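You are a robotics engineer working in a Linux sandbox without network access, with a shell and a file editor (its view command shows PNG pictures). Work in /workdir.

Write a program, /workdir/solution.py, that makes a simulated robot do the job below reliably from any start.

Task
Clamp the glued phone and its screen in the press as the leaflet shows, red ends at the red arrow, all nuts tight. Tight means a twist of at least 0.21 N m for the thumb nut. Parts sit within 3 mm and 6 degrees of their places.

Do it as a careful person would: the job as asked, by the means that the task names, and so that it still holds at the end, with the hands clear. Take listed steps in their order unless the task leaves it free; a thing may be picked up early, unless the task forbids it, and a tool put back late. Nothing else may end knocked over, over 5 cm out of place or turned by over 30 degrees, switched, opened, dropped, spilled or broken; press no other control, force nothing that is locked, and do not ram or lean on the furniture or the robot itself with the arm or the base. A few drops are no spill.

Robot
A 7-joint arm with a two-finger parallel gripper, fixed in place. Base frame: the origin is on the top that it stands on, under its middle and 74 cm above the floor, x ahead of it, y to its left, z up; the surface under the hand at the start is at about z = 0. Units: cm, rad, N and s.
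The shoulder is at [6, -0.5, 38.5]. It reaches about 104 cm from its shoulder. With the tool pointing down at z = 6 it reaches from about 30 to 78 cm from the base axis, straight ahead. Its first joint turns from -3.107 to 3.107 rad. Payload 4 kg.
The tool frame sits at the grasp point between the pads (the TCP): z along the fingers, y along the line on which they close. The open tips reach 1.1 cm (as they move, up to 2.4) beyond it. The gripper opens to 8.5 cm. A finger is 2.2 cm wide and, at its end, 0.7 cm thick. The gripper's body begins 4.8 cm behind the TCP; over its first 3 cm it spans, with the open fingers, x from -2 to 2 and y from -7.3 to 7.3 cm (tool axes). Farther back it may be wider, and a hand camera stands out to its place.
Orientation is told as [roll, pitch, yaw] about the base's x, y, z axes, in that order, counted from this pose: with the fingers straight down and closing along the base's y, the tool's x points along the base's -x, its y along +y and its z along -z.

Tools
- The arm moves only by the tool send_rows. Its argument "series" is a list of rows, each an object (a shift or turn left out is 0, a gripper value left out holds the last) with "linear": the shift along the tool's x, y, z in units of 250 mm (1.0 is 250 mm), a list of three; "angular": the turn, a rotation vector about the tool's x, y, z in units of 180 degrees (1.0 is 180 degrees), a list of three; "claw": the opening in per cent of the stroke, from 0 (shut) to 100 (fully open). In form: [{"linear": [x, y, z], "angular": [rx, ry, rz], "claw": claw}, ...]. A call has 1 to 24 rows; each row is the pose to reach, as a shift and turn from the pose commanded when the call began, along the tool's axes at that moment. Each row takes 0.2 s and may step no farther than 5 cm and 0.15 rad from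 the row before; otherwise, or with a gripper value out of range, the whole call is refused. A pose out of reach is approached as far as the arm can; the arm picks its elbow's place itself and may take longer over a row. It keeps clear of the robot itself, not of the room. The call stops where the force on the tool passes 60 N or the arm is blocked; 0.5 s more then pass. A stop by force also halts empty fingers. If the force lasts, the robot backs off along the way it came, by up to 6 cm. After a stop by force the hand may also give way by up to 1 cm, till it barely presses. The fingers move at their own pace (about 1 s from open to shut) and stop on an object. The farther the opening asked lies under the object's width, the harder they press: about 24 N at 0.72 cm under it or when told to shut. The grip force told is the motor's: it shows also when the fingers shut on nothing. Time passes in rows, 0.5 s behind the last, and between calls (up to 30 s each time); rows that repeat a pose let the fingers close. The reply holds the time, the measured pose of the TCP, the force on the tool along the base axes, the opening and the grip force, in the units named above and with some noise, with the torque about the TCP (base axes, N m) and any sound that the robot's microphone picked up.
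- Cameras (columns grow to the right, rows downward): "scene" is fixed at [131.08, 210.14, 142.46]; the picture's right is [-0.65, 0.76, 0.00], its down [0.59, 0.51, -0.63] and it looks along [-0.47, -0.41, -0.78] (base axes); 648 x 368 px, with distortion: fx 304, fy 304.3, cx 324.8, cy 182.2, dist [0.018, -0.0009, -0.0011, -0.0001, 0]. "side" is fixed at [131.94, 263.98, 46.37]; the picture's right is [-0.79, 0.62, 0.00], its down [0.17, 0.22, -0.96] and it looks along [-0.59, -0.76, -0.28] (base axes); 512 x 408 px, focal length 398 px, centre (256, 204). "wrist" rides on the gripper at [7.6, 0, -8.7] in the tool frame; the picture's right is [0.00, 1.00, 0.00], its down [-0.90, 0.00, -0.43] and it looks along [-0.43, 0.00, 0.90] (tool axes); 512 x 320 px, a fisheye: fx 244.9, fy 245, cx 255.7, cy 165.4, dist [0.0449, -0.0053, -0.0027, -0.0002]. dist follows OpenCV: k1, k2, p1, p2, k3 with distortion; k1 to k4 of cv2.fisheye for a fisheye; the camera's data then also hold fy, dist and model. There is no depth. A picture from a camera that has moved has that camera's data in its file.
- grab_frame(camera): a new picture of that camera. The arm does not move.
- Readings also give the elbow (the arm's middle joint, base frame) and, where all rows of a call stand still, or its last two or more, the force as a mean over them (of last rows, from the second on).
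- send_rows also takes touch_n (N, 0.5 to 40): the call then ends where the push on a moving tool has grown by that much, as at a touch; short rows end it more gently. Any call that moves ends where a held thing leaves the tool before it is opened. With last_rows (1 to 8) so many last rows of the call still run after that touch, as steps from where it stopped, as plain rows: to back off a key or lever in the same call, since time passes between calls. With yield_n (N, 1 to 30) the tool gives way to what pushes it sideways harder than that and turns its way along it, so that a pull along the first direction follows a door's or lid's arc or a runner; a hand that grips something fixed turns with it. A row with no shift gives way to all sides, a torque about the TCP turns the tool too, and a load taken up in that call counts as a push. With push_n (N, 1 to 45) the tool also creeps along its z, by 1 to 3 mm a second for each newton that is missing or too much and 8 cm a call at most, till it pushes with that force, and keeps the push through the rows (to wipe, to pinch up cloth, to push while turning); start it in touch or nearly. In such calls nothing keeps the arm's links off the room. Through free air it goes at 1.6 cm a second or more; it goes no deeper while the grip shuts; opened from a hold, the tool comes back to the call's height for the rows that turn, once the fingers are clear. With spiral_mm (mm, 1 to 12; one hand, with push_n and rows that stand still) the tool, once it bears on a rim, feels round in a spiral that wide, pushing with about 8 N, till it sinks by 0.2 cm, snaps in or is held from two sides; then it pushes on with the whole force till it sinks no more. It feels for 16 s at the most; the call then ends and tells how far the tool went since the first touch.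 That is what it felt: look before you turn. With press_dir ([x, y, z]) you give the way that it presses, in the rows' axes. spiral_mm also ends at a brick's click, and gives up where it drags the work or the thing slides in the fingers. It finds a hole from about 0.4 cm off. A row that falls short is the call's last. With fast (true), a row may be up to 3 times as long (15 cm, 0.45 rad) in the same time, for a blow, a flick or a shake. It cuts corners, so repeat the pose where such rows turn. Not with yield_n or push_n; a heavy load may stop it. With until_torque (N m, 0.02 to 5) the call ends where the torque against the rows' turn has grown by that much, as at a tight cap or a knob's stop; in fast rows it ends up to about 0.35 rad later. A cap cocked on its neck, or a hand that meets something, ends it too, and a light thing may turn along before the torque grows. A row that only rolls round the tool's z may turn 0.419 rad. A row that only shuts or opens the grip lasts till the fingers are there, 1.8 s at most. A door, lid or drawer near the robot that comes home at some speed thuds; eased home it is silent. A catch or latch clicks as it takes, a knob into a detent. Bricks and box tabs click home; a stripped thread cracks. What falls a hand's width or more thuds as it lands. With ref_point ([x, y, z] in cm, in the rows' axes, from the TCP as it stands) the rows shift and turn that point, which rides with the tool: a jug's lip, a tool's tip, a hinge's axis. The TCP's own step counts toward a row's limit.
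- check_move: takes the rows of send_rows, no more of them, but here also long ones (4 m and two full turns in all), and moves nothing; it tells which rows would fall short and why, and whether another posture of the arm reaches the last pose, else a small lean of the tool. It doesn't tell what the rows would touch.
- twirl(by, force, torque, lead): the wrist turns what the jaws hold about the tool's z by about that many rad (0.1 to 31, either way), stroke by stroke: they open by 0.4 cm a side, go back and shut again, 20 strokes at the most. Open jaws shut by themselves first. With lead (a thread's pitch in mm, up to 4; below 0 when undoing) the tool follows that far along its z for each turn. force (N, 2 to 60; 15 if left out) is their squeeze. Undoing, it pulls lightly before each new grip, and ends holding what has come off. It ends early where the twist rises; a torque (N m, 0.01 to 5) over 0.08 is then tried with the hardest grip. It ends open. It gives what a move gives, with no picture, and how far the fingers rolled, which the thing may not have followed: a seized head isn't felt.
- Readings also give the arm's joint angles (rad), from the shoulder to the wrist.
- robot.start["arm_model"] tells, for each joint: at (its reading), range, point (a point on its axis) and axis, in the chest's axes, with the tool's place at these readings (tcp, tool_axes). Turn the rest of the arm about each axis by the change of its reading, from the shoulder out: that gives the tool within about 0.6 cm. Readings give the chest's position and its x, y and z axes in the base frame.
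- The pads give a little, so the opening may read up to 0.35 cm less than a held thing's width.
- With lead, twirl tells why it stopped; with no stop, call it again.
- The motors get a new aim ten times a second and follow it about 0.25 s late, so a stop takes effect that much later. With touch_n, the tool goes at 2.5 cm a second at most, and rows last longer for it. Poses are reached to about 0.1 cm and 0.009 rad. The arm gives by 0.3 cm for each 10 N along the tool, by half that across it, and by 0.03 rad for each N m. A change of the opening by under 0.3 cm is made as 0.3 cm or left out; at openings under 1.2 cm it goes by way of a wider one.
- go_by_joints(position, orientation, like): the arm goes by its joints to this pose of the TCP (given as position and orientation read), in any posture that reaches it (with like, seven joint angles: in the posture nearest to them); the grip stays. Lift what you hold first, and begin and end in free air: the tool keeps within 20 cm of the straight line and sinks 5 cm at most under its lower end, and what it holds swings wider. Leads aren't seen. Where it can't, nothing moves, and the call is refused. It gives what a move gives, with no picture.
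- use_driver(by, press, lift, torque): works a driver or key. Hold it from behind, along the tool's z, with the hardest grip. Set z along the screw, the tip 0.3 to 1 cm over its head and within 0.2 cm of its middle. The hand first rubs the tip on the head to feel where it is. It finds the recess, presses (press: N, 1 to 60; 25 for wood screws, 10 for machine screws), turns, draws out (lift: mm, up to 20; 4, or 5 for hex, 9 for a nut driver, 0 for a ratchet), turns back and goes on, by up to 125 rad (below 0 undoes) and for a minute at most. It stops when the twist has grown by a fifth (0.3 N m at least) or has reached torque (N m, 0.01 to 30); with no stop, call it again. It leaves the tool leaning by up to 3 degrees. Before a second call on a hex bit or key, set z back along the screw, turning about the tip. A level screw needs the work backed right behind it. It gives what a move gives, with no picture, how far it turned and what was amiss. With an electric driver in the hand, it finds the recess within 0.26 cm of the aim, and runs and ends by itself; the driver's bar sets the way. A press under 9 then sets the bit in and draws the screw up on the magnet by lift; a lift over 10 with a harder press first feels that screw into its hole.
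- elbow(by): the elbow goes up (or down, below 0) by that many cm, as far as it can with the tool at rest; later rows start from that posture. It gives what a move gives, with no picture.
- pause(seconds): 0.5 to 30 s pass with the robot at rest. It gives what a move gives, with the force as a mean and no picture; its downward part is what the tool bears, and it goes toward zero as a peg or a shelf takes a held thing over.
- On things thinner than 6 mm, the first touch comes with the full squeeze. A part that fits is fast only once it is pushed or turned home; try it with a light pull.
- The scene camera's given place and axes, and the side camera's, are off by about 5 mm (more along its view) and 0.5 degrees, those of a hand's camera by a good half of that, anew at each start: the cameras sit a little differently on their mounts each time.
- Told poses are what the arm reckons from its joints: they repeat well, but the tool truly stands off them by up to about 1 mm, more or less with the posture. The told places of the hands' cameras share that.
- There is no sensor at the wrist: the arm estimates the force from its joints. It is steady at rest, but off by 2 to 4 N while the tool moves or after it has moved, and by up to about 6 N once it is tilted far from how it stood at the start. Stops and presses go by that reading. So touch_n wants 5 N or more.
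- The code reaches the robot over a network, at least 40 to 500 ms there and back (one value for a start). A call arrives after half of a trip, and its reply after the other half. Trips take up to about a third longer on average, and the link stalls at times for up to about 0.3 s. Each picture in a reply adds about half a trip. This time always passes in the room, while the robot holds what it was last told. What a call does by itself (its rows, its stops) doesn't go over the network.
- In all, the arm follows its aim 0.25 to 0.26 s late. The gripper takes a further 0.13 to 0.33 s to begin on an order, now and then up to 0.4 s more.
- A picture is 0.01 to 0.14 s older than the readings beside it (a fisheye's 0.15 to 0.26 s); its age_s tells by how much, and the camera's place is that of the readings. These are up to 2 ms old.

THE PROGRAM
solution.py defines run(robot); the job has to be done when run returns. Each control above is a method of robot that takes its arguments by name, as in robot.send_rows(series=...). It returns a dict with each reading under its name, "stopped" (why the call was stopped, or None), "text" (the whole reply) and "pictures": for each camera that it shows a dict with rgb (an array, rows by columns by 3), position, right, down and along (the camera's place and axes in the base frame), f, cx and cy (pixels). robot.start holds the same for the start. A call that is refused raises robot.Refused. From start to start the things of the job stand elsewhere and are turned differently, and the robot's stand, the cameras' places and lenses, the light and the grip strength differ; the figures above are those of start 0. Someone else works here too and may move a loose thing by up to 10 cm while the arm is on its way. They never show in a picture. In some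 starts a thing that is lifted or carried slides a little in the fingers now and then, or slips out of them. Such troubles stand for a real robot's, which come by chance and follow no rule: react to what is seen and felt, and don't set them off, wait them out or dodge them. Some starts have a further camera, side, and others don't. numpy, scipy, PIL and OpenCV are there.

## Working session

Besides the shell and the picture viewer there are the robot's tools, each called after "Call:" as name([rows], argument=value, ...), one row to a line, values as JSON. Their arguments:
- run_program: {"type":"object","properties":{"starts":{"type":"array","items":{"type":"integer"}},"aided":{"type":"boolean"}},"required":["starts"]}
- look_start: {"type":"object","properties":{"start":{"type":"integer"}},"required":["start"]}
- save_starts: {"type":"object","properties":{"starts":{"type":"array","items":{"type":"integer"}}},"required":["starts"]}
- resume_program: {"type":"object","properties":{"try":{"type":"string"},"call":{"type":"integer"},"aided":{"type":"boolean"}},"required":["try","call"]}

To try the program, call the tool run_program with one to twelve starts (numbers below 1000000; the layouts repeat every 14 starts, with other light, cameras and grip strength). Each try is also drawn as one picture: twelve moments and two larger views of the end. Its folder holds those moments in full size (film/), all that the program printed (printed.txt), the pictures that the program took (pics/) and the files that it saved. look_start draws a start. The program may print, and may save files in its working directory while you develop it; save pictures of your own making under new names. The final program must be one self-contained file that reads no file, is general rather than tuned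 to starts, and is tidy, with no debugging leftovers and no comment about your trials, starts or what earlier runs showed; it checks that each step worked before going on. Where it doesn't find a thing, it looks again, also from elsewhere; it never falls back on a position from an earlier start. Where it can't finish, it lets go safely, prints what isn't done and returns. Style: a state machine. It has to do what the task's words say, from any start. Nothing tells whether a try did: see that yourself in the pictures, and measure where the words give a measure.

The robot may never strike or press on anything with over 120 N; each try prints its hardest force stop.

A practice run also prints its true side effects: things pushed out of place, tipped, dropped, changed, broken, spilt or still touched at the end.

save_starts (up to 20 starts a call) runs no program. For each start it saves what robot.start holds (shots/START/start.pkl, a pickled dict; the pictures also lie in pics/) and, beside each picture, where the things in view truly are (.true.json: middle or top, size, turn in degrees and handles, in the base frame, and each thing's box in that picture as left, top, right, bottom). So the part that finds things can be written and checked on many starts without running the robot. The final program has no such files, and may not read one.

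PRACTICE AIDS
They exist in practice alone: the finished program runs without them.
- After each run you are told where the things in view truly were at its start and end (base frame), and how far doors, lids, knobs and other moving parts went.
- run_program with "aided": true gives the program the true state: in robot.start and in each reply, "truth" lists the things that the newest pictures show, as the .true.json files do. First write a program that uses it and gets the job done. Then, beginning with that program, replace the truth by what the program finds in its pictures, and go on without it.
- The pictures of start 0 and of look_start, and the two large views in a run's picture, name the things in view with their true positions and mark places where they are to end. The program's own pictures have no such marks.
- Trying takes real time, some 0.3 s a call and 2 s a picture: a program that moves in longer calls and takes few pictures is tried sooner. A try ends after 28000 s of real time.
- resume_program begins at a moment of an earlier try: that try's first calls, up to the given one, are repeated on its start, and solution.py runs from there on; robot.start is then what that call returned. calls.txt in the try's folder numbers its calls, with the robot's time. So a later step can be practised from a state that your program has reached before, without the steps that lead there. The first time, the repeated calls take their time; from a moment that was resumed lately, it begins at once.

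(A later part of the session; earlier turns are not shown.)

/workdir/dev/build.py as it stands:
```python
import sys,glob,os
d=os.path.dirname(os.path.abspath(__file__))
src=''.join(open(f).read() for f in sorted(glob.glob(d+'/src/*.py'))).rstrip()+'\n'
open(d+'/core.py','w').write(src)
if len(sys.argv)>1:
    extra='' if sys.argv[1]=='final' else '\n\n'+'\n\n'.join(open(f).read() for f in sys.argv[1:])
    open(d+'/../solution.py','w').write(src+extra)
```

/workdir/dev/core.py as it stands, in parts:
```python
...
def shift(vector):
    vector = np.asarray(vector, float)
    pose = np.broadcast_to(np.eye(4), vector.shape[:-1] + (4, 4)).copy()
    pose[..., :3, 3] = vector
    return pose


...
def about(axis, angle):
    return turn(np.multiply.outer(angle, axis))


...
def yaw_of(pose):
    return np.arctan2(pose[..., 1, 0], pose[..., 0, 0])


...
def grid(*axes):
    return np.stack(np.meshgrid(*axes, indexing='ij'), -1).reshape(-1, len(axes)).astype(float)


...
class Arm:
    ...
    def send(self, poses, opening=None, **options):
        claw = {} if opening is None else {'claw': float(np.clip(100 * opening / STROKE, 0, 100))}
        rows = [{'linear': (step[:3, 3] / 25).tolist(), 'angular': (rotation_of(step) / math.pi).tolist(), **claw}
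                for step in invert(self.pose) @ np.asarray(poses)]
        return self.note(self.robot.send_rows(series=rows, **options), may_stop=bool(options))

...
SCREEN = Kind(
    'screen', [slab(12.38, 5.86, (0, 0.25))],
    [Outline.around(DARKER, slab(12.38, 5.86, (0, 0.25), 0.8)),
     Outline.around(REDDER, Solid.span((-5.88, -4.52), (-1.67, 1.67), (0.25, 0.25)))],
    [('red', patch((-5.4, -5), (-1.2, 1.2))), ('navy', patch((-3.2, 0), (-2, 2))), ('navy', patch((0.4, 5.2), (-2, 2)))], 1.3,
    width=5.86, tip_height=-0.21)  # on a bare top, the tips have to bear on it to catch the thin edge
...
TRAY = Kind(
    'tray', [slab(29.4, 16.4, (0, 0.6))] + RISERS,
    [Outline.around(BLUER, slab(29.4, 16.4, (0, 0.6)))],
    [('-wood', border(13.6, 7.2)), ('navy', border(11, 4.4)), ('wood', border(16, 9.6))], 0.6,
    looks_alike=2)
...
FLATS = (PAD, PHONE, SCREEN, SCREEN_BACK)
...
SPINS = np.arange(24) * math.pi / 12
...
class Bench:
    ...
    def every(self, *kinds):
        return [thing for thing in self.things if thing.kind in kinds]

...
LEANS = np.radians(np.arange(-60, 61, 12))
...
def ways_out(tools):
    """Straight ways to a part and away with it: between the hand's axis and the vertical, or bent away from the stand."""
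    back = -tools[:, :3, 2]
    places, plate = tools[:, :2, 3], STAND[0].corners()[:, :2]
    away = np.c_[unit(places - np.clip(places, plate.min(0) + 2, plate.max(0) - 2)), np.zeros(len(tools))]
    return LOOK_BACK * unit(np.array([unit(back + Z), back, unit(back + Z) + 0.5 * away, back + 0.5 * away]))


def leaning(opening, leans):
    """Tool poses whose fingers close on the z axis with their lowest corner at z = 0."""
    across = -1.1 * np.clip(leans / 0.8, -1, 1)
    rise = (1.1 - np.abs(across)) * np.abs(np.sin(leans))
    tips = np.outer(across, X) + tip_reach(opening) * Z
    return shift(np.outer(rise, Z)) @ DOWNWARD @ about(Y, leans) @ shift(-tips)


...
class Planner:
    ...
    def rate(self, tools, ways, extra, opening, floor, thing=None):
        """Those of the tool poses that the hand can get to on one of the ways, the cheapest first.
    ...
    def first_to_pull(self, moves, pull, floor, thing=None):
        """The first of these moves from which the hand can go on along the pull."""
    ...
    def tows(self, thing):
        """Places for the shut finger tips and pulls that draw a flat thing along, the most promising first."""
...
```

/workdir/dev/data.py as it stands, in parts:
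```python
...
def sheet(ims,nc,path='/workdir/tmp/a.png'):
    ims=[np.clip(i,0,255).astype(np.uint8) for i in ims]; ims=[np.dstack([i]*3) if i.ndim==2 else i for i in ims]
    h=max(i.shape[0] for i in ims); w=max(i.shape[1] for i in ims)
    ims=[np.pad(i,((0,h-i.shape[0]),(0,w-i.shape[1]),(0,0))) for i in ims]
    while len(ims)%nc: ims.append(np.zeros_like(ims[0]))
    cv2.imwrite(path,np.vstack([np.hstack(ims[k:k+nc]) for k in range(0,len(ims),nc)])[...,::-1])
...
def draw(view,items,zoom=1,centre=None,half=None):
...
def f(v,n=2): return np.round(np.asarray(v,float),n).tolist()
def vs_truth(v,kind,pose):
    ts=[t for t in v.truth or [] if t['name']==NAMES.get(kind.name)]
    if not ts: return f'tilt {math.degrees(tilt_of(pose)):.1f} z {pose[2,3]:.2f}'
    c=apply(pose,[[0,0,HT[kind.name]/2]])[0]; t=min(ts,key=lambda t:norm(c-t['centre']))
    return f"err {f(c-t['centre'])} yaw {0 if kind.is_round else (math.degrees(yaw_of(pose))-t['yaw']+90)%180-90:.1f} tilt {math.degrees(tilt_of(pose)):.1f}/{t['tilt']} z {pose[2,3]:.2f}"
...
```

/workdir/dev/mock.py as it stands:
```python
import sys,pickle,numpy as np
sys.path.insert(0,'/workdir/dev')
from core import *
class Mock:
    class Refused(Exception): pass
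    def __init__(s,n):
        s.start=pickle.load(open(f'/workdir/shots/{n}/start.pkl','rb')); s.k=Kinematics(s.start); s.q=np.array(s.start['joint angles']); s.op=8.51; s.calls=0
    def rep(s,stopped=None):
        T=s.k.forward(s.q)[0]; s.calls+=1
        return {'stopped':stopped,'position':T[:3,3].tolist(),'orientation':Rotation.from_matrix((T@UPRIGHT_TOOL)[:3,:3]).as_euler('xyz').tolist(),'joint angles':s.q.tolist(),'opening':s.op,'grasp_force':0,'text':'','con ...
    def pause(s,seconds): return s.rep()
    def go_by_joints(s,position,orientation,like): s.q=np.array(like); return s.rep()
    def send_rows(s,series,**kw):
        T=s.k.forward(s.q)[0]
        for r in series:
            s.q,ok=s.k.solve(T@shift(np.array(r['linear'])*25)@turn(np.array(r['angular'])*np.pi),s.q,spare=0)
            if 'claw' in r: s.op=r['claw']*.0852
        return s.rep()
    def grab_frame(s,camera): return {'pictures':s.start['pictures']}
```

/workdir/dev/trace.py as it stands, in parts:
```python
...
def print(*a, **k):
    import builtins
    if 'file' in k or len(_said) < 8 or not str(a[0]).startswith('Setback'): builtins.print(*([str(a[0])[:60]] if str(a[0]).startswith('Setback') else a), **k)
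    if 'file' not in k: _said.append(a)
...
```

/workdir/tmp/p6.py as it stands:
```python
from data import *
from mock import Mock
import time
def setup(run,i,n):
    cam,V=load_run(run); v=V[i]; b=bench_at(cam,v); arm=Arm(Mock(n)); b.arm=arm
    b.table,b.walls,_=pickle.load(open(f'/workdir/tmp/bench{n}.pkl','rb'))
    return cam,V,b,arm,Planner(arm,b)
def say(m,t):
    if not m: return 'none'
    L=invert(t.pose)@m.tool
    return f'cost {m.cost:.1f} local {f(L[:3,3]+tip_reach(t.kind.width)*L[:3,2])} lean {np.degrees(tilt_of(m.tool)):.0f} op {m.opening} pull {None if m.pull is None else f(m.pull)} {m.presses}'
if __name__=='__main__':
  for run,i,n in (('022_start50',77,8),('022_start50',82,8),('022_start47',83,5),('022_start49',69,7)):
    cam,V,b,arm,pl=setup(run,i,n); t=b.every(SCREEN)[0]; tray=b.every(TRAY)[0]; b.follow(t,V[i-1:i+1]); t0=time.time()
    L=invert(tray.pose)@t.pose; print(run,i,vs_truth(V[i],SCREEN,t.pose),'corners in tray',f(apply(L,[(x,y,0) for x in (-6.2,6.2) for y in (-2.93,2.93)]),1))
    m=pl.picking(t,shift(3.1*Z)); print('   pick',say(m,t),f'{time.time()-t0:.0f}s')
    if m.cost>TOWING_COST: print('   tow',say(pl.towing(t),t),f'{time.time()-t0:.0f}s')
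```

```bash
cd /workdir && cat > tmp/q28.py <<'EOF'
import sys; sys.path.insert(0,'tmp')
from p6 import *
for i in (75,79):
    cam,V,b,arm,pl=setup('027_start74',i,4); t=b.every(SCREEN)[0]; tray=b.every(TRAY)[0]
    print(i,f(t.pose[:3,3]),np.degrees(yaw_of(t.pose)),f(t.pose[:3,2],3),vs_truth(V[79],SCREEN,t.pose),'tray',f(tray.middle),np.degrees(yaw_of(tray.pose)))
    print([(x.kind.name,f(x.middle,1)) for x in b.every(*FLATS)])
    t0=time.time(); tows=pl.tows(t); print(len(tows),time.time()-t0)
    for place,pull,pr in tows[:12]:
        spin, lean = grid(SPINS, LEANS).T
        tools, floor = shift(place) @ about(Z, spin) @ leaning(0, lean), min(t.underside, place[2] - 0.2)
        moves = pl.rate(tools, ways_out(tools), 3 * lean ** 2, 0, floor, t)
        print('  ',f(place,1),f(pull,1),len(moves),bool(pl.first_to_pull(moves,pull,floor,t)))
print(f(draw(V[79],[]).shape)); sheet([draw(V[i],[(SCREEN.outlines,t.pose)]) for i in (76,77,79)],3)
EOF
./py tmp/q28.py
```

```text
75 [-4.67, 23.62, 0.88] 0.2045029046240629 [-0.018, -0.02, 1.0] err [0.02, 0.01, -0.29] yaw 0.2 tilt 1.6/0 z 0.88 tray [3.03, 28.04, 0.32] 179.90858101130306
[('pad', [10.9, 39.6, 1.2]), ('screen', [-4.7, 23.6, 1.0])]
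72 63.49186134338379
   [-0.3, 23.6, 1.2] [-3.9, -2.2, 0.0] 0 False
   [-4.7, 23.6, 1.1] [-4.5, 0.0, 0.0] 0 False
   [-0.3, 23.6, 1.2] [-4.5, 0.0, 0.0] 0 False
   [-4.7, 23.6, 1.1] [-3.9, 2.2, 0.0] 0 False
   [-4.7, 23.6, 1.1] [-3.9, -2.2, 0.0] 0 False
   [-0.3, 23.6, 1.2] [-8.0, 0.0, 0.0] 0 False
   [-0.3, 23.6, 1.2] [-3.9, 2.2, 0.0] 0 False
   [-4.7, 23.6, 1.1] [-4.0, 6.9, 0.0] 0 False
   [-4.7, 23.6, 1.1] [0.0, 8.0, 0.0] 0 False
   [-4.7, 23.6, 1.1] [4.0, 6.9, 0.0] 0 False
   [-9.1, 23.6, 1.1] [0.0, 8.0, 0.0] 0 False
   [-0.3, 23.6, 1.2] [0.0, 8.0, 0.0] 0 False
79 [-4.68, 23.6, 1.17] 0.07483599053111438 [-0.0, -0.0, 1.0] err [0.02, 0.0, -0.0] yaw 0.1 tilt 0.0/0 z 1.17 tray [2.99, 28.08, 0.28] -179.7687144907292
[('pad', [10.8, 39.9, 1.2]), ('screen', [-4.7, 23.6, 1.3])]
72 70.60017943382263
   [-0.3, 23.6, 1.4] [-3.9, -2.2, 0.0] 36 False
   [-4.7, 23.6, 1.4] [-4.5, 0.0, 0.0] 43 True
   [-0.3, 23.6, 1.4] [-4.5, 0.0, 0.0] 36 True
   [-4.7, 23.6, 1.4] [-3.9, 2.2, 0.0] 43 True
   [-4.7, 23.6, 1.4] [-3.9, -2.2, 0.0] 43 False
   [-0.3, 23.6, 1.4] [-8.0, 0.0, 0.0] 36 True
   [-0.3, 23.6, 1.4] [-3.9, 2.2, 0.0] 36 True
   [-4.7, 23.6, 1.4] [-4.0, 6.9, 0.0] 43 True
   [-4.7, 23.6, 1.4] [0.0, 8.0, 0.0] 43 True
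   [-4.7, 23.6, 1.4] [4.0, 6.9, 0.0] 43 True
   [-9.1, 23.6, 1.4] [0.0, 8.0, 0.0] 65 True
   [-0.3, 23.6, 1.4] [0.0, 8.0, 0.0] 36 True
[320.0, 512.0, 3.0]
```

View /workdir/tmp/a.png

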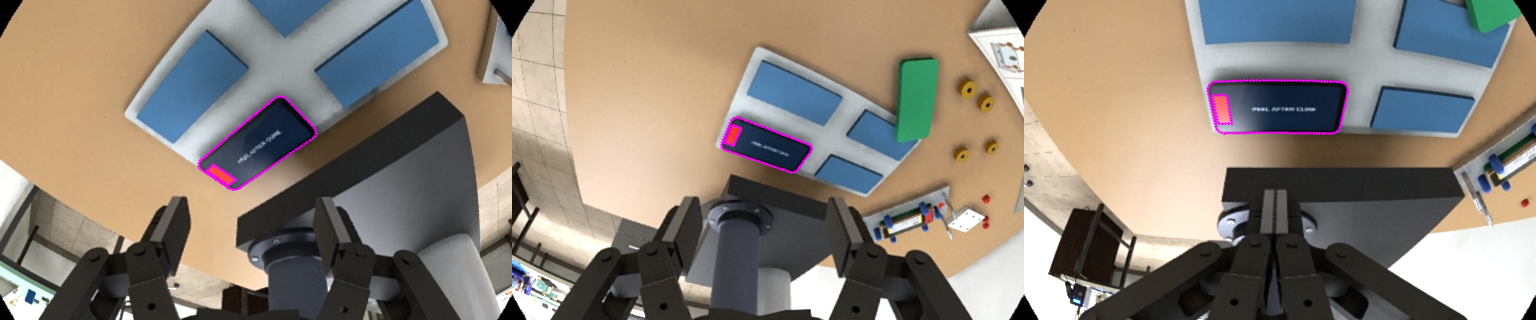

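```bash
cd /workdir && cp -r dev/src dev/src_ctx10b && python3 dev/build.py dev/trace.py
```

```text
(no output)
```

Call:
run_program(starts=[86,87,88,89,90,91,92,93,94,95,96,97], aided=true)

```text
start 86: the program ran to its end; ended at 2789 s after 988 calls; force stops 0; side effects: none; picture: runs/029_start86/film.png
truly, at the start (base frame, cm): press base middle [53.4, 17.2, 4.1], turned -133.0 degrees; silicone pad middle [81.6, 19.8, 0.5], turned 63.0 degrees; glued phone middle [64.7, 38.3, 1.6], turned -148.0 degrees; new screen middle [91.0, 42.0, 0.9], turned 53.0 degrees; silicone pad middle [69.4, 30.7, 1.7], turned -148.0 degrees; clear press plate middle [28.3, -19.1, 1.9], turned -130.0 degrees; stop peg middle [48.6, 26.5, 1.9], turned -142.0 degrees; stop peg middle [25.8, -1.4, 1.9], turned -145.0 degrees; stop peg middle [64.7, -0.6, 1.9], turned 50.0 degrees; stop peg middle [55.6, 4.7, 1.9], turned 124.0 degrees; stop peg middle [44.0, -12.0, 1.9], turned 77.0 degrees; stop peg middle [45.6, 0.5, 1.9], turned 163.0 degrees; spring bush middle [67.9, 1.2, 0.7], turned -127.0 degrees; spring bush middle [14.1, -6.8, 0.7], turned 62.0 degrees; spring bush middle [39.0, 16.8, 0.7], turned 30.0 degrees; spring bush middle [53.1, -9.9, 0.7], turned -106.0 degrees
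truly, at the end (base frame, cm): press base middle [53.4, 17.2, 4.1], turned -134.0 degrees; silicone pad middle [53.5, 17.2, 3.9], turned -133.0 degrees; glued phone middle [53.4, 17.2, 2.8], turned -133.0 degrees; new screen middle [53.4, 17.3, 3.2], turned -134.0 degrees; silicone pad middle [53.4, 17.3, 1.9], turned -133.0 degrees; clear press plate middle [53.4, 17.2, 6.3], turned -133.0 degrees; stop peg middle [48.6, 12.1, 2.3], turned 40.0 degrees; stop peg middle [47.9, 16.9, 2.3], turned 172.0 degrees; stop peg middle [58.8, 17.5, 2.3], turned -96.0 degrees; stop peg middle [58.2, 22.3, 2.3], turned -39.0 degrees; stop peg middle [53.4, 22.7, 2.3], turned -178.0 degrees; stop peg middle [53.4, 11.7, 2.3], turned 120.0 degrees; spring bush middle [62.8, 20.6, 6.1], turned -142.0 degrees; spring bush middle [50.4, 7.6, 6.1], turned 15.0 degrees; spring bush middle [56.3, 26.8, 6.1], turned 157.0 degrees; thumb nut middle [43.9, 13.7, 7.5], turned -172.0 degrees
Setback: the plate is not where it was.
Setback: stopped in row 11: the held thing left the tool; th
Setback: stopped in row 6: the held thing left the tool; the
Setback: stopped in row 5: the held thing left the tool; the
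Done: the press is assembled and all four nuts are tight.

start 87: the program ran to its end; ended at 2364 s after 1047 calls; force stops 0; side effects: none; picture: runs/029_start87/film.png
truly, at the start (base frame, cm): press base middle [37.0, 27.0, 4.1], turned 0.0 degrees; silicone pad middle [-0.2, 43.4, 1.5], turned -128.0 degrees; glued phone middle [20.8, 9.3, 0.4], turned 4.0 degrees; new screen middle [-0.2, 30.6, 1.3], turned 2.0 degrees; silicone pad middle [16.9, 42.1, 1.7], turned -168.0 degrees; clear press plate middle [69.8, 43.2, 1.9], turned 83.0 degrees; stop peg middle [75.6, 14.3, 1.9], turned 89.0 degrees; stop peg middle [35.2, 15.3, 1.9], turned 84.0 degrees; stop peg middle [60.1, 38.7, 1.9], turned -124.0 degrees; stop peg middle [71.5, 22.1, 1.9], turned -144.0 degrees; stop peg middle [76.7, 18.1, 1.9], turned -102.0 degrees; stop peg middle [50.2, 16.3, 1.9], turned 117.0 degrees; spring bush middle [54.4, 6.9, 0.7], turned -15.0 degrees; spring bush middle [69.5, 27.4, 0.7], turned 14.0 degrees; spring bush middle [49.5, 36.4, 0.7], turned 107.0 degrees; spring bush middle [41.2, 13.7, 0.7], turned 14.0 degrees
truly, at the end (base frame, cm): press base middle [37.0, 27.0, 4.1], turned 0.0 degrees; silicone pad middle [37.1, 26.9, 1.9], turned 0.0 degrees; glued phone middle [37.1, 27.1, 2.8], turned 1.0 degrees; new screen middle [37.0, 27.1, 3.3], turned 0.0 degrees; silicone pad middle [37.0, 27.1, 3.9], turned -179.0 degrees; clear press plate middle [37.0, 26.9, 6.7], turned -180.0 degrees; stop peg middle [33.0, 30.7, 2.3], turned 0.0 degrees; stop peg middle [44.0, 27.0, 2.3], turned 53.0 degrees; stop peg middle [41.1, 30.8, 2.3], turned 170.0 degrees; stop peg middle [30.0, 27.0, 2.3], turned 119.0 degrees; spring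 bush middle [28.0, 22.4, 5.8], turned -67.0 degrees; spring bush middle [45.9, 22.5, 6.8], turned -30.0 degrees; spring bush middle [46.0, 31.4, 7.3], turned 162.0 degrees; spring bush middle [28.0, 31.4, 6.3], turned 75.0 degrees; thumb nut middle [46.3, 47.5, 0.8], turned -44.0 degrees; thumb nut middle [55.4, 37.6, 0.8], turned 157.0 degrees
Setback: stopped in row 11: the held thing left the tool; th
Setback: the nut does not go down to its seat.
Setback: the nut does not go down to its seat.
Setback: the nut does not go down to its seat.
Setback: the nut does not go down to its seat.
Setback: the nut does not go down to its seat.
Setback: the nut does not go down to its seat.
Setback: stopped in row 11: the held thing left the tool; th
Not done: putting in a nut, putting in a nut, putting in a nut, tightening the nuts, the final check.

start 88: the program ran to its end; ended at 2937 s after 970 calls; force stops 0; side effects: none; picture: runs/029_start88/film.png
truly, at the start (base frame, cm): press base middle [31.2, 18.4, 4.1], turned -127.0 degrees; silicone pad middle [-3.9, 47.0, 0.5], turned 62.0 degrees; glued phone middle [10.7, 23.5, 1.6], turned 0.0 degrees; new screen middle [-4.7, 23.6, 1.3], turned 0.0 degrees; silicone pad middle [10.8, 39.7, 1.2], turned -54.0 degrees; clear press plate middle [69.6, 43.3, 1.9], turned -28.0 degrees; stop peg middle [77.3, 24.3, 1.9], turned -154.0 degrees; stop peg middle [43.1, 41.3, 1.9], turned -154.0 degrees; stop peg middle [69.6, 8.6, 1.9], turned -42.0 degrees; stop peg middle [36.1, 46.4, 1.9], turned 106.0 degrees; stop peg middle [63.8, 15.1, 1.9], turned 36.0 degrees; stop peg middle [49.7, 16.3, 1.9], turned 23.0 degrees; spring bush middle [54.1, 0.8, 0.7], turned -39.0 degrees; spring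 bush middle [51.4, 32.0, 0.7], turned 133.0 degrees; spring bush middle [67.5, 24.6, 0.7], turned 36.0 degrees; spring bush middle [62.7, 26.6, 0.7], turned -37.0 degrees
truly, at the end (base frame, cm): press base middle [32.9, 21.8, 4.1], turned -128.0 degrees; silicone pad middle [32.9, 21.8, 1.9], turned 52.0 degrees; glued phone middle [33.0, 21.9, 2.8], turned -128.0 degrees; new screen middle [33.0, 21.7, 3.2], turned -128.0 degrees; silicone pad middle [32.9, 21.8, 3.9], turned -128.0 degrees; clear press plate middle [32.9, 21.9, 6.3], turned 52.0 degrees; stop peg middle [27.5, 20.9, 2.3], turned 65.0 degrees; stop peg middle [32.4, 27.2, 2.3], turned 154.0 degrees; stop peg middle [38.3, 22.6, 2.3], turned -122.0 degrees; stop peg middle [28.6, 16.2, 2.3], turned -140.0 degrees; stop peg middle [33.4, 16.3, 2.3], turned 177.0 degrees; stop peg middle [37.2, 27.3, 2.3], turned -73.0 degrees; spring bush middle [34.9, 31.7, 6.1], turned -109.0 degrees; spring bush middle [30.9, 12.0, 6.1], turned 138.0 degrees; spring bush middle [42.0, 26.2, 6.1], turned -122.0 degrees; thumb nut middle [34.9, 31.6, 7.5], turned 76.0 degrees
Setback: the plate is not where it was.
Done: the press is assembled and all four nuts are tight.

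start 89: the program ran to its end; ended at 2467 s after 933 calls; force stops 0; side effects: none; picture: runs/029_start89/film.png
truly, at the start (base frame, cm): press base middle [38.2, 5.4, 4.1], turned -32.0 degrees; silicone pad middle [58.9, 22.8, 1.7], turned 42.0 degrees; glued phone middle [41.1, 29.0, 1.0], turned -28.0 degrees; new screen middle [58.8, 36.3, 1.3], turned -130.0 degrees; silicone pad middle [70.6, 11.6, 0.5], turned 163.0 degrees; clear press plate middle [25.8, -31.9, 1.9], turned -143.0 degrees; stop peg middle [33.7, -13.8, 1.9], turned 69.0 degrees; stop peg middle [13.9, -6.8, 1.9], turned 38.0 degrees; stop peg middle [16.0, -26.9, 1.9], turned -174.0 degrees; stop peg middle [20.3, 8.0, 1.9], turned 67.0 degrees; stop peg middle [12.2, -32.1, 1.9], turned -46.0 degrees; stop peg middle [49.5, -16.7, 1.9], turned -15.0 degrees; spring bush middle [38.3, -11.3, 0.7], turned -110.0 degrees; spring bush middle [39.2, -25.0, 0.7], turned -38.0 degrees; spring bush middle [7.9, -14.4, 0.7], turned 30.0 degrees; thumb nut middle [52.7, -3.6, 0.8], turned 115.0 degrees
truly, at the end (base frame, cm): press base middle [41.5, 6.6, 4.1], turned -28.0 degrees; silicone pad middle [41.6, 6.6, 1.9], turned -28.0 degrees; glued phone middle [41.5, 6.7, 2.8], turned -28.0 degrees; new screen middle [41.6, 6.5, 3.2], turned -28.0 degrees; silicone pad middle [41.5, 6.5, 3.9], turned -28.0 degrees; clear press plate middle [41.7, 6.7, 6.3], turned -28.0 degrees; stop peg middle [36.2, 5.2, 2.3], turned -16.0 degrees; stop peg middle [43.2, 1.4, 2.3], turned 68.0 degrees; stop peg middle [46.9, 8.0, 2.3], turned 113.0 degrees; stop peg middle [39.8, 11.8, 2.3], turned 53.0 degrees; stop peg middle [47.7, 3.3, 2.3], turned -151.0 degrees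; stop peg middle [35.4, 9.9, 2.3], turned 4.0 degrees; spring bush middle [35.7, 14.9, 6.1], turned 144.0 degrees; spring bush middle [31.5, 7.0, 6.0], turned 112.0 degrees; spring bush middle [47.4, -1.6, 6.1], turned 174.0 degrees; thumb nut middle [31.5, 7.0, 7.5], turned -90.0 degrees
Setback: the nut is not where it was.
Done: the press is assembled and all four nuts are tight.

start 90: the program ran to its end; ended at 2448 s after 952 calls; force stops 0; side effects: none; picture: runs/029_start90/film.png
truly, at the start (base frame, cm): press base middle [37.5, -2.0, 4.1], turned -148.0 degrees; silicone pad middle [22.9, 32.1, 1.4], turned 8.0 degrees; glued phone middle [22.4, 11.3, 1.6], turned -51.0 degrees; new screen middle [12.7, 23.2, 1.3], turned -51.0 degrees; silicone pad middle [36.7, 23.7, 0.8], turned -164.0 degrees; clear press plate middle [70.7, -12.5, 1.9], turned -50.0 degrees; stop peg middle [51.5, -7.4, 1.9], turned 123.0 degrees; stop peg middle [29.3, -20.9, 1.9], turned -1.0 degrees; stop peg middle [43.5, -15.7, 1.9], turned -10.0 degrees; stop peg middle [45.0, -32.3, 1.9], turned -9.0 degrees; stop peg middle [42.6, -22.7, 1.9], turned 56.0 degrees; stop peg middle [34.3, -19.6, 1.9], turned -5.0 degrees; spring bush middle [63.3, -27.3, 0.7], turned -73.0 degrees; spring bush middle [67.9, -36.6, 0.7], turned 65.0 degrees; spring bush middle [59.8, -15.5, 0.7], turned 42.0 degrees; spring bush middle [66.4, -31.9, 0.7], turned -170.0 degrees
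truly, at the end (base frame, cm): press base middle [41.3, -4.2, 4.1], turned -147.0 degrees; silicone pad middle [41.3, -4.0, 3.9], turned 37.0 degrees; glued phone middle [41.3, -4.2, 2.8], turned -147.0 degrees; new screen middle [41.3, -4.0, 3.2], turned -144.0 degrees; silicone pad middle [41.4, -4.0, 1.9], turned -147.0 degrees; clear press plate middle [41.4, -4.2, 6.3], turned -147.0 degrees; stop peg middle [47.2, -0.3, 2.3], turned 23.0 degrees; stop peg middle [35.9, -3.2, 2.3], turned -73.0 degrees; stop peg middle [40.0, -9.5, 2.3], turned 81.0 degrees; stop peg middle [35.5, -8.0, 2.3], turned 52.0 degrees; stop peg middle [42.5, 1.3, 2.4], turned -134.0 degrees; stop peg middle [46.7, -5.1, 2.3], turned 38.0 degrees; spring bush middle [36.3, -12.9, 6.1], turned 123.0 degrees; spring bush middle [46.4, 4.5, 6.1], turned -33.0 degrees; thumb nut middle [36.3, -12.9, 7.5], turned -15.0 degrees; thumb nut middle [51.3, -3.0, 7.5], turned -164.0 degrees
Done: the press is assembled and all four nuts are tight.

start 91: the program ran to its end; ended at 2586 s after 964 calls; force stops 0; side effects: none; picture: runs/029_start91/film.png
truly, at the start (base frame, cm): press base middle [35.9, 13.9, 4.1], turned -100.0 degrees; silicone pad middle [-1.2, 40.9, 1.3], turned 99.0 degrees; glued phone middle [13.7, 32.1, 1.6], turned -79.0 degrees; new screen middle [-11.8, 35.8, 1.0], turned -21.0 degrees; silicone pad middle [45.7, 45.8, 0.5], turned -162.0 degrees; clear press plate middle [68.2, 35.4, 1.9], turned -2.0 degrees; stop peg middle [28.5, 32.2, 1.9], turned 153.0 degrees; stop peg middle [37.4, 31.4, 1.9], turned -73.0 degrees; stop peg middle [41.8, 38.3, 1.9], turned 174.0 degrees; stop peg middle [24.4, 35.3, 1.9], turned -40.0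 degrees; stop peg middle [47.1, 15.7, 1.9], turned -122.0 degrees; spring bush middle [71.6, 22.5, 0.7], turned 63.0 degrees; spring bush middle [54.7, 13.6, 0.7], turned -7.0 degrees; spring bush middle [77.8, 3.0, 0.7], turned -170.0 degrees; spring bush middle [47.2, 26.4, 0.7], turned 113.0 degrees; thumb nut middle [23.4, 47.4, 0.8], turned 33.0 degrees
truly, at the end (base frame, cm): press base middle [37.5, 13.7, 4.1], turned -98.0 degrees; silicone pad middle [37.6, 13.7, 1.9], turned -97.0 degrees; glued phone middle [37.6, 13.8, 2.8], turned -98.0 degrees; new screen middle [37.4, 13.7, 3.2], turned -97.0 degrees; silicone pad middle [37.3, 13.9, 3.9], turned -97.0 degrees; clear press plate middle [37.6, 13.8, 6.3], turned 82.0 degrees; stop peg middle [41.7, 17.1, 2.3], turned 102.0 degrees; stop peg middle [38.4, 20.7, 2.3], turned -175.0 degrees; stop peg middle [33.2, 10.3, 2.3], turned -35.0 degrees; stop peg middle [34.3, 18.2, 2.3], turned -167.0 degrees; stop peg middle [40.7, 9.2, 2.3], turned -88.0 degrees; stop peg middle [36.5, 6.8, 2.3], turned 163.0 degrees; spring bush middle [43.1, 22.0, 6.1], turned 163.0 degrees; spring bush middle [31.9, 5.4, 6.1], turned -176.0 degrees; thumb nut middle [40.7, 4.2, 7.5], turned -7.0 degrees; thumb nut middle [43.1, 22.0, 7.5], turned -125.0 degrees
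Setback: stopped in row 7: the held thing left the tool; the
Done: the press is assembled and all four nuts are tight.

start 92: the program ran to its end; ended at 2579 s after 954 calls; force stops 0; side effects: none; picture: runs/029_start92/film.png
truly, at the start (base frame, cm): press base middle [30.7, 28.5, 4.1], turned 2.0 degrees; silicone pad middle [23.6, 1.5, 0.5], turned 113.0 degrees; glued phone middle [6.1, 25.0, 1.6], turned -7.0 degrees; new screen middle [-12.1, 33.2, 1.3], turned -6.0 degrees; silicone pad middle [-0.8, 42.6, 1.1], turned 83.0 degrees; clear press plate middle [71.8, 45.8, 1.9], turned -165.0 degrees; stop peg middle [76.3, 8.4, 1.9], turned 158.0 degrees; stop peg middle [74.1, 18.6, 1.9], turned 146.0 degrees; stop peg middle [51.2, 41.6, 1.9], turned 67.0 degrees; stop peg middle [21.5, 13.5, 1.9], turned -73.0 degrees; stop peg middle [73.9, 32.4, 1.9], turned 107.0 degrees; stop peg middle [35.2, 17.4, 1.9], turned 166.0 degrees; spring bush middle [54.4, 0.4, 0.7], turned -51.0 degrees; spring bush middle [63.8, 13.5, 0.7], turned -122.0 degrees; spring bush middle [55.1, 43.7, 0.7], turned -58.0 degrees; spring bush middle [68.8, 17.2, 0.7], turned -147.0 degrees
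truly, at the end (base frame, cm): press base middle [30.7, 28.5, 4.1], turned 2.0 degrees; silicone pad middle [30.8, 28.6, 3.9], turned -178.0 degrees; glued phone middle [30.6, 28.6, 2.8], turned 2.0 degrees; new screen middle [30.8, 28.5, 3.2], turned 2.0 degrees; silicone pad middle [30.7, 28.5, 1.9], turned 2.0 degrees; clear press plate middle [30.8, 28.5, 6.3], turned 2.0 degrees; stop peg middle [34.6, 32.4, 2.3], turned 71.0 degrees; stop peg middle [26.9, 24.6, 2.3], turned 59.0 degrees; stop peg middle [23.7, 28.3, 2.3], turned 146.0 degrees; stop peg middle [34.9, 24.9, 2.3], turned -161.0 degrees; stop peg middle [26.6, 32.1, 2.3], turned -25.0 degrees; stop peg middle [37.7, 28.7, 2.3], turned -161.0 degrees; spring bush middle [22.0, 23.7, 6.0], turned -80.0 degrees; spring bush middle [39.9, 24.3, 6.1], turned -88.0 degrees; spring bush middle [21.6, 32.7, 6.1], turned 156.0 degrees; thumb nut middle [39.6, 33.3, 7.5], turned -88.0 degrees
Setback: the base is not where it was.
Done: the press is assembled and all four nuts are tight.

start 93: the program ran to its end; ended at 2387 s after 876 calls; force stops 0; side effects: none; picture: runs/029_start93/film.png
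truly, at the start (base frame, cm): press base middle [41.7, 29.1, 4.1], turned -17.0 degrees; silicone pad middle [81.9, 40.0, 1.4], turned 104.0 degrees; glued phone middle [60.5, 34.1, 1.2], turned -60.0 degrees; new screen middle [76.1, 52.4, 1.3], turned -151.0 degrees; silicone pad middle [63.0, -2.9, 0.5], turned -127.0 degrees; clear press plate middle [42.0, -12.6, 1.9], turned -135.0 degrees; stop peg middle [34.4, 14.2, 1.9], turned 49.0 degrees; stop peg middle [51.3, 13.0, 1.9], turned 115.0 degrees; stop peg middle [56.5, -12.5, 1.9], turned 84.0 degrees; stop peg middle [51.8, -15.4, 1.9], turned 1.0 degrees; stop peg middle [19.6, 12.5, 1.9], turned 67.0 degrees; stop peg middle [24.0, 10.9, 1.9], turned -51.0 degrees; spring bush middle [27.5, -22.2, 0.7], turned 120.0 degrees; spring bush middle [29.4, -6.5, 0.7], turned -172.0 degrees; spring bush middle [54.5, 10.5, 0.7], turned 3.0 degrees; spring bush middle [17.4, -0.5, 0.7], turned 150.0 degrees
truly, at the end (base frame, cm): press base middle [41.7, 29.1, 4.1], turned -17.0 degrees; silicone pad middle [41.6, 29.1, 3.9], turned 163.0 degrees; glued phone middle [41.6, 29.2, 2.8], turned -17.0 degrees; new screen middle [41.7, 29.1, 3.2], turned -17.0 degrees; silicone pad middle [41.7, 29.1, 1.9], turned 163.0 degrees; clear press plate middle [41.7, 29.1, 6.3], turned -17.0 degrees; stop peg middle [46.6, 31.5, 2.3], turned -13.0 degrees; stop peg middle [48.4, 27.0, 2.3], turned -96.0 degrees; stop peg middle [36.8, 26.7, 2.3], turned 22.0 degrees; stop peg middle [35.0, 31.2, 2.3], turned 120.0 degrees; stop peg middle [44.4, 24.3, 2.3], turned 110.0 degrees; stop peg middle [38.9, 33.9, 2.3], turned -81.0 degrees; spring bush middle [51.6, 30.8, 6.1], turned 119.0 degrees; spring bush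 middle [49.0, 22.1, 6.1], turned 105.0 degrees; thumb nut middle [34.4, 36.1, 7.5], turned 142.0 degrees; thumb nut middle [48.9, 22.1, 7.5], turned -145.0 degrees
Setback: the arm fell short.
Done: the press is assembled and all four nuts are tight.

start 94: the program ran to its end; ended at 2527 s after 922 calls; force stops 0; side effects: none; picture: runs/029_start94/film.png
truly, at the start (base frame, cm): press base middle [31.6, 25.9, 4.1], turned 3.0 degrees; silicone pad middle [-15.8, 46.8, 1.2], turned 151.0 degrees; glued phone middle [15.9, 11.9, 0.4], turned 5.0 degrees; new screen middle [-9.1, 31.9, 1.3], turned -9.0 degrees; silicone pad middle [3.9, 45.7, 1.2], turned -97.0 degrees; clear press plate middle [60.5, 39.1, 1.9], turned 7.0 degrees; stop peg middle [67.4, 17.2, 1.9], turned 173.0 degrees; stop peg middle [51.9, 5.7, 1.9], turned -117.0 degrees; stop peg middle [32.6, 38.2, 1.9], turned -78.0 degrees; stop peg middle [59.8, 17.1, 1.9], turned -147.0 degrees; stop peg middle [25.9, 7.3, 1.9], turned -165.0 degrees; stop peg middle [44.0, 6.5, 1.9], turned 19.0 degrees; spring bush middle [42.2, 10.7, 0.7], turned 75.0 degrees; spring bush middle [71.2, 15.7, 0.7], turned 86.0 degrees; spring bush middle [72.0, 27.1, 0.7], turned -140.0 degrees; spring bush middle [77.5, 32.9, 0.7], turned 30.0 degrees
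truly, at the end (base frame, cm): press base middle [31.6, 25.9, 4.1], turned 3.0 degrees; silicone pad middle [31.6, 25.9, 3.9], turned -177.0 degrees; glued phone middle [31.6, 25.9, 2.8], turned 3.0 degrees; new screen middle [31.6, 26.0, 3.2], turned 2.0 degrees; silicone pad middle [31.6, 25.9, 1.9], turned 3.0 degrees; clear press plate middle [31.7, 25.8, 6.3], turned -177.0 degrees; stop peg middle [27.4, 29.4, 2.3], turned 85.0 degrees; stop peg middle [24.6, 25.6, 2.3], turned -6.0 degrees; stop peg middle [27.8, 22.0, 2.3], turned 126.0 degrees; stop peg middle [35.8, 22.4, 2.3], turned 124.0 degrees; stop peg middle [35.4, 29.9, 2.3], turned 37.0 degrees; spring bush middle [22.8, 20.9, 6.1], turned 93.0 degrees; spring bush middle [40.4, 30.8, 6.1], turned 129.0 degrees; thumb nut middle [40.3, 30.8, 7.5], turned -144.0 degrees; thumb nut middle [22.8, 21.0, 7.5], turned -53.0 degrees; thumb nut middle [22.4, 30.0, 7.5], turned -157.0 degrees
Setback: stopped in row 8: the held thing left the tool; the
Setback: the held thing left the tool; the commanded pose is
Done: the press is assembled and all four nuts are tight.

start 95: the program ran to its end; ended at 1014 s after 456 calls; force stops 0; side effects: none; picture: runs/029_start95/film.png
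truly, at the start (base frame, cm): press base middle [49.4, 15.6, 4.1], turned -139.0 degrees; silicone pad middle [95.3, 27.7, 1.2], turned 142.0 degrees; glued phone middle [56.0, 38.4, 0.4], turned 23.0 degrees; new screen middle [85.3, 40.1, 1.3], turned -146.0 degrees; silicone pad middle [70.3, 25.2, 1.7], turned 125.0 degrees; clear press plate middle [37.7, -23.6, 1.9], turned 51.0 degrees; stop peg middle [27.3, -18.6, 1.9], turned 68.0 degrees; stop peg middle [37.9, 18.5, 1.9], turned 98.0 degrees; stop peg middle [43.9, -9.7, 1.9], turned 40.0 degrees; stop peg middle [24.7, -21.2, 1.9], turned -102.0 degrees; spring bush middle [29.2, 18.1, 0.7], turned -43.0 degrees; spring bush middle [55.4, -10.8, 0.7], turned -51.0 degrees; spring bush middle [24.8, -3.4, 0.7], turned 83.0 degrees; spring bush middle [17.5, -4.6, 0.7], turned -179.0 degrees; thumb nut middle [66.0, 16.1, 0.8], turned 144.0 degrees; thumb nut middle [59.0, -3.2, 0.8], turned 84.0 degrees
truly, at the end (base frame, cm): press base middle [49.4, 15.6, 4.1], turned -139.0 degrees; silicone pad middle [103.4, 28.7, 0.8], turned 133.0 degrees; glued phone middle [49.5, 15.6, 2.8], turned -139.0 degrees; new screen middle [49.4, 15.6, 3.3], turned -138.0 degrees; silicone pad middle [49.5, 15.6, 1.9], turned -139.0 degrees; clear press plate middle [37.7, -23.6, 1.9], turned 51.0 degrees; spring bush middle [55.4, -10.8, 0.7], turned -51.0 degrees; thumb nut middle [66.0, 16.1, 0.8], turned 144.0 degrees; thumb nut middle [70.1, 7.7, 0.8], turned -26.0 degrees; thumb nut middle [60.3, 6.7, 0.8], turned 122.0 degrees; thumb nut middle [59.0, -3.2, 0.8], turned 84.0 degrees; press leaflet middle [77.2, -10.4, 13.3], turned -136.0 degrees; stacking board middle [82.3, 31.2, 0.6], turned -150.0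 degrees
Setback: there is no way to take the pad.
Setback: no place to look from is in reach.
Setback: there is no way to take the pad.
Setback: no place to look from is in reach.
Setback: there is no way to take the pad.
Not done: putting in a pad, putting in a plate, putting in a bush, putting in a bush, putting in a bush, putting in a bush, putting in a nut, putting in a nut, putting in a nut, putting in a nut, tightening the nuts, the final check.

start 96: the program ran to its end; ended at 2616 s after 825 calls; force stops 0; side effects: none; picture: runs/029_start96/film.png
truly, at the start (base frame, cm): press base middle [48.8, -10.6, 4.1], turned -45.0 degrees; silicone pad middle [42.8, 20.1, 0.5], turned 118.0 degrees; glued phone middle [35.1, 10.7, 1.6], turned 139.0 degrees; new screen middle [20.2, 19.8, 1.3], turned 135.0 degrees; silicone pad middle [22.3, -16.9, 0.5], turned -42.0 degrees; clear press plate middle [82.7, -27.5, 1.9], turned 122.0 degrees; stop peg middle [62.0, -6.3, 1.9], turned 71.0 degrees; stop peg middle [40.1, -17.2, 1.9], turned -53.0 degrees; stop peg middle [63.4, -9.7, 1.9], turned 107.0 degrees; stop peg middle [77.4, -12.0, 1.9], turned 44.0 degrees; stop peg middle [84.4, -46.2, 1.9], turned -82.0 degrees; stop peg middle [55.0, -43.9, 1.9], turned 82.0 degrees; spring bush middle [73.4, -43.5, 0.7], turned 136.0 degrees; spring bush middle [61.0, -57.2, 0.7], turned -33.0 degrees; spring bush middle [67.1, -7.2, 0.7], turned -4.0 degrees; spring bush middle [59.5, -46.8, 0.7], turned -106.0 degrees
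truly, at the end (base frame, cm): press base middle [48.8, -10.6, 4.1], turned -45.0 degrees; silicone pad middle [48.8, -10.6, 1.9], turned -45.0 degrees; glued phone middle [48.8, -10.5, 2.8], turned -45.0 degrees; new screen middle [48.9, -10.6, 3.2], turned -45.0 degrees; silicone pad middle [48.8, -10.6, 3.9], turned -45.0 degrees; clear press plate middle [48.8, -10.7, 6.3], turned -45.0 degrees; stop peg middle [43.8, -5.7, 2.3], turned 11.0 degrees; stop peg middle [53.8, -15.5, 2.3], turned -112.0 degrees; stop peg middle [43.3, -10.4, 2.3], turned 17.0 degrees; stop peg middle [48.6, -5.2, 2.3], turned -117.0 degrees; stop peg middle [49.0, -16.0, 2.3], turned -173.0 degrees; stop peg middle [54.3, -10.8, 2.3], turned -8.0 degrees; spring bush middle [52.0, -20.2, 6.1], turned 58.0 degrees; spring bush middle [58.4, -13.8, 6.1], turned 84.0 degrees; thumb nut middle [39.2, -7.4, 7.5], turned -132.0 degrees; thumb nut middle [58.3, -13.8, 7.5], turned -30.0 degrees
Done: the press is assembled and all four nuts are tight.

start 97: the program ran to its end; ended at 2263 s after 792 calls; force stops 0; side effects: none; picture: runs/029_start97/film.png
truly, at the start (base frame, cm): press base middle [56.7, -27.2, 4.1], turned 53.0 degrees; silicone pad middle [20.4, -19.1, 1.7], turned -98.0 degrees; glued phone middle [35.4, -29.0, 1.6], turned 78.0 degrees; new screen middle [17.1, -29.9, 1.3], turned 5.0 degrees; silicone pad middle [32.5, -10.5, 0.8], turned 141.0 degrees; clear press plate middle [97.9, -3.0, 1.9], turned -46.0 degrees; stop peg middle [77.1, -10.9, 1.9], turned 100.0 degrees; stop peg middle [56.5, -9.8, 1.9], turned -170.0 degrees; stop peg middle [58.0, -5.4, 1.9], turned 164.0 degrees; stop peg middle [72.5, 3.2, 1.9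], turned 12.0 degrees; stop peg middle [82.4, -12.6, 1.9], turned -7.0 degrees; spring bush middle [69.7, -10.9, 0.7], turned -163.0 degrees; spring bush middle [70.9, -30.0, 0.7], turned -156.0 degrees; spring bush middle [84.8, -34.7, 0.7], turned -86.0 degrees; spring bush middle [80.6, -28.4, 0.7], turned 122.0 degrees; thumb nut middle [54.7, 1.2, 0.8], turned 14.0 degrees
truly, at the end (base frame, cm): press base middle [56.7, -27.1, 4.1], turned 53.0 degrees; silicone pad middle [56.8, -27.1, 3.9], turned -127.0 degrees; glued phone middle [56.7, -27.2, 2.8], turned 53.0 degrees; new screen middle [56.8, -27.1, 3.2], turned 54.0 degrees; silicone pad middle [56.7, -27.1, 1.9], turned 53.0 degrees; clear press plate middle [56.7, -27.1, 6.3], turned -126.0 degrees; stop peg middle [56.1, -21.7, 2.3], turned 154.0 degrees; stop peg middle [52.5, -32.8, 2.3], turned 109.0 degrees; stop peg middle [60.9, -21.5, 2.3], turned 143.0 degrees; stop peg middle [57.3, -32.6, 2.3], turned -10.0 degrees; stop peg middle [51.3, -28.1, 2.3], turned 45.0 degrees; stop peg middle [62.1, -26.2, 2.3], turned 164.0 degrees; spring bush middle [54.9, -37.0, 6.1], turned 25.0 degrees; spring bush middle [47.7, -31.6, 6.0], turned 87.0 degrees; thumb nut middle [54.9, -37.1, 7.5], turned -40.0 degrees; thumb nut middle [47.7, -31.7, 7.5], turned 39.0 degrees
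Done: the press is assembled and all four nuts are tight.
```

```bash
cd /workdir; L=$(grep -n "^SEAT.* nut" runs/029_start87/log.txt | head -1 | cut -d: -f1); sed -n "$L,$((L+75))p" runs/029_start87/log.txt | grep -v "fit base" | sed -e 's/; the commanded.*//' -e 's/send_rows//' -e 's/the force on the tool changed by as much as was asked/TOUCH/' -e 's/, /,/g' | cut -c1-210
```

```text
SEAT #575 nut left 4 (1032s)
  fit nut v135x1 s=0.94 d=[-0.03,0.06,-0.05] r=[0.3,0.2,0.0] z=9.74 
  #578  {'touch_n': 10} t 1060 [27.93,22.42,12.0] F [0.0,0.0,-0.0] g 32.5 op 2.91 
  fit nut v136x1 s=0.93 d=[-0.03,0.03,-0.05] r=[0.4,0.2,0.0] z=9.19 
  #581  {'touch_n': 10} t 1062 [28.0,22.3,11.41] F [1.0,0.0,-1.0] g 32.0 op 2.91 
  #582  {'touch_n': 6} t 1065 [27.99,22.45,10.25] F [0.0,0.0,-0.0] g 31.3 op 2.88 stopped in row 10: TOUCH
  #583  {'push_n': 6} t 1066 [27.99,22.45,10.25] F [1.0,1.0,5.0] g 31.2 op 2.88 
  fit nut v137x1 s=0.89 d=[-0.02,0.04,-0.04] r=[0.4,0.2,0.0] z=7.44 
SCREW #585 nut left 3 (1046s)
  #586 twirl {'by': 12.566370614359172,'force': 60,'torque': 0.15,'lead': 1.25} t 1133 [27.93,22.51,10.13] F [1.0,0.0,-0.0] g 0.1 op 4.42  12.566 6 [0.06,0.12,-0.06] [0.002,0.028,2.093] [1.14,0.68,0.43,2.3,-0.8
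   KEY fingers rolled 12.566
   KEY strokes 6
  fit nut v138x1 s=0.89 d=[-0.0,0.01,-0.03] r=[0.0,0.0,0.0] z=7.40 
  fit nut v138x1 s=0.89 d=[-0.0,0.01,-0.03] r=[0.0,0.0,0.0] z=7.40 
  fit nut v138x1 s=0.42 d=[0.0,-0.0,-0.2] r=[0.0,0.0,0.0] z=6.49 
  #589   t 1136 [27.86,22.45,12.44] F [1.0,1.0,-1.0] g 0.0 op 4.42 
REACH_NUT #589 nut left 3 (1138s)
  #590  {'claw': 49} t 1138 [27.86,22.44,12.43] F [1.0,1.0,-1.0] g 0.0 op 4.13 
  fit nut v139x1 s=0.87 d=[0.0,0.0,-0.02] r=[0.0,0.0,0.0] z=7.36 
  fit nut v139x1 s=0.86 d=[0.0,0.01,-0.05] r=[0.0,0.0,0.0] z=7.36 
  fit nut v139x1 s=0.86 d=[-0.01,0.0,0.65] r=[0.0,0.0,0.0] z=7.32 
  #597  {'touch_n': 10} t 1151 [27.87,22.38,9.97] F [1.0,1.0,1.0] g 0.0 op 4.13 
  move cost 1.5 at [28.0,22.4,10.0] lean 0 q [0.0,0.9,-1.1,2.3,1.2,0.9,-2.0] 
SCREW #597 nut left 3 (1146s)
  #598 twirl {'by': 12.566370614359172,'force': 60,'torque': 0.15,'lead': 1.25} t 1208 [27.99,22.44,9.7] F [-2.0,2.0,-1.0] g 0.0 op 4.45  12.566 5 [-0.36,-0.3,0.06] [-0.005,0.0,-0.004] [1.27,0.75,0.66,2.32,-1.1
  fit nut v140x1 s=0.78 d=[-0.0,-0.03,-0.22] r=[0.0,0.0,0.0] z=7.14 
  fit nut v140x1 s=0.78 d=[-0.0,-0.03,-0.27] r=[0.0,0.0,0.0] z=7.14 
  fit nut v140x1 s=0.78 d=[0.01,-0.03,0.46] r=[0.0,0.0,0.0] z=7.12 
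  #601   t 1210 [27.95,22.55,9.8] F [-1.0,2.0,-1.0] g 0.0 op 4.48 
SCREW #601 nut left 3 (1225s)
  #602 twirl {'by': 12.566370614359172,'force': 60,'torque': 0.15,'lead': 1.25} t 1276 [27.95,22.45,9.63] F [1.0,-2.0,-1.0] g 0.0 op 4.48  12.566 5 [0.41,0.27,-0.09] [-0.005,0.0,-0.011] [1.3,0.76,0.7,2.32,-1.2,
  fit nut v141x1 s=0.81 d=[-0.0,-0.03,-0.25] r=[0.0,0.0,0.0] z=6.88 
  fit nut v141x1 s=0.81 d=[-0.01,-0.03,-0.52] r=[0.0,0.0,0.0] z=6.89 
  fit nut v141x1 s=0.81 d=[0.01,-0.03,0.21] r=[0.0,0.0,0.0] z=6.87 
  #605   t 1278 [27.84,22.4,9.54] F [1.0,-1.0,-1.0] g 0.1 op 4.48 
SCREW #605 nut left 3 (1323s)
  #606 twirl {'by': 11.392884062353303,'force': 60,'torque': 0.15,'lead': 1.25} t 1343 [27.93,22.47,9.31] F [-0.0,1.0,-2.0] g 0.1 op 4.45  11.397 5 [-0.1,-0.02,-0.15] [-0.01,0.0,1.155] [1.13,0.71,0.44,2.32,-1.0
  fit nut v142x1 s=0.92 d=[0.0,-0.0,-0.32] r=[0.0,0.0,0.0] z=6.57 
  fit nut v142x1 s=0.92 d=[-0.0,-0.01,-0.83] r=[0.0,0.0,0.0] z=6.58 
  fit nut v142x1 s=0.92 d=[0.0,-0.0,-0.1] r=[0.0,0.0,0.0] z=6.57 
  #609   t 1346 [27.98,22.46,14.1] F [-0.0,1.0,-2.0] g 0.0 op 4.45 
CHOOSE #609 nut left 3 (1448s)
  move cost 0.2 at [27.7,38.6,2.7] lean 0 q [0.6,0.8,-0.7,1.8,0.7,0.7,-0.2] 
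TAKE #609 nut left 3 (1453s)
  #610  {'claw': 58} t 1353 [27.99,22.44,14.06] F [-0.0,1.0,-2.0] g 0.1 op 4.93 
  fit nut v143x1 s=0.85 d=[-0.08,-0.03,-0.0] r=[0.0,0.0,0.6] z=0.02 
  fit nut v143x1 s=0.74 d=[-0.0,-0.2,0.0] r=[0.0,0.0,0.5] z=1.52 
  fit nut v143x1 s=0.85 d=[0.0,-0.0,-0.0] r=[0.0,0.0,0.5] z=0.01 
  fit nut v143x1 s=0.74 d=[-0.01,-0.2,0.0] r=[0.0,-0.0,0.4] z=1.52 
  #616  {'touch_n': 10} t 1366 [27.57,38.54,7.1] F [0.0,-0.0,-0.0] g 0.0 op 4.93 
  fit nut v144x1 s=0.85 d=[0.03,-0.02,-0.0] r=[0.0,0.0,0.0] z=0.01 
  fit nut v144x1 s=0.71 d=[0.0,-0.28,0.02] r=[0.0,0.0,-0.0] z=1.53 
  fit nut v144x2 s=0.85 d=[-0.01,0.0,0.0] r=[0.0,0.0,2.0] z=0.01 
  fit nut v144x2 s=0.57 d=[-0.02,-0.19,0.01] r=[-0.0,-0.0,0.5] z=1.53 
  #619  {'touch_n': 10} t 1370 [27.59,38.55,4.25] F [-0.0,-0.0,0.0] g 0.1 op 4.93 
  #620  {'touch_n': 8} t 1371 [27.65,38.49,2.7] F [-1.0,0.0,-1.0] g 0.1 op 4.93 
  #621  {'claw': 23} t 1374 [27.64,38.51,2.7] F [-1.0,1.0,-1.0] g 31.8 op 2.75 
  #622   t 1376 [27.65,38.57,13.65] F [-1.0,0.0,-2.0] g 32.1 op 2.75 
CARRY #622 nut left 3 (1469s)
  fit nut v145x1 s=0.70 d=[-0.01,0.0,0.01] r=[0.4,-0.0,-0.0] z=10.92 
  move cost 0.1 at [46.0,31.4,10.1] lean 0 q [0.7,0.8,-0.0,1.6,-0.0,0.7,-2.0] 
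SEAT #627 nut left 3 (1479s)
  fit nut v146x1 s=0.84 d=[-0.02,0.03,-0.06] r=[0.2,0.0,-0.0] z=9.80 
  #630  {'touch_n': 10} t 1389 [45.83,31.43,11.84] F [0.0,-0.0,-1.0] g 32.3 op 2.75 
  fit nut v147x1 s=0.83 d=[-0.01,-0.01,-0.02] r=[0.3,0.0,0.0] z=9.12 
  #633  {'touch_n': 10} t 1391 [45.93,31.37,11.38] F [-0.0,-0.0,-1.0] g 31.7 op 2.75 
  #634  {'touch_n': 6} t 1393 [45.97,31.47,10.78] F [0.0,0.0,2.0] g 32.7 op 2.75 stopped in row 9: TOUCH
```

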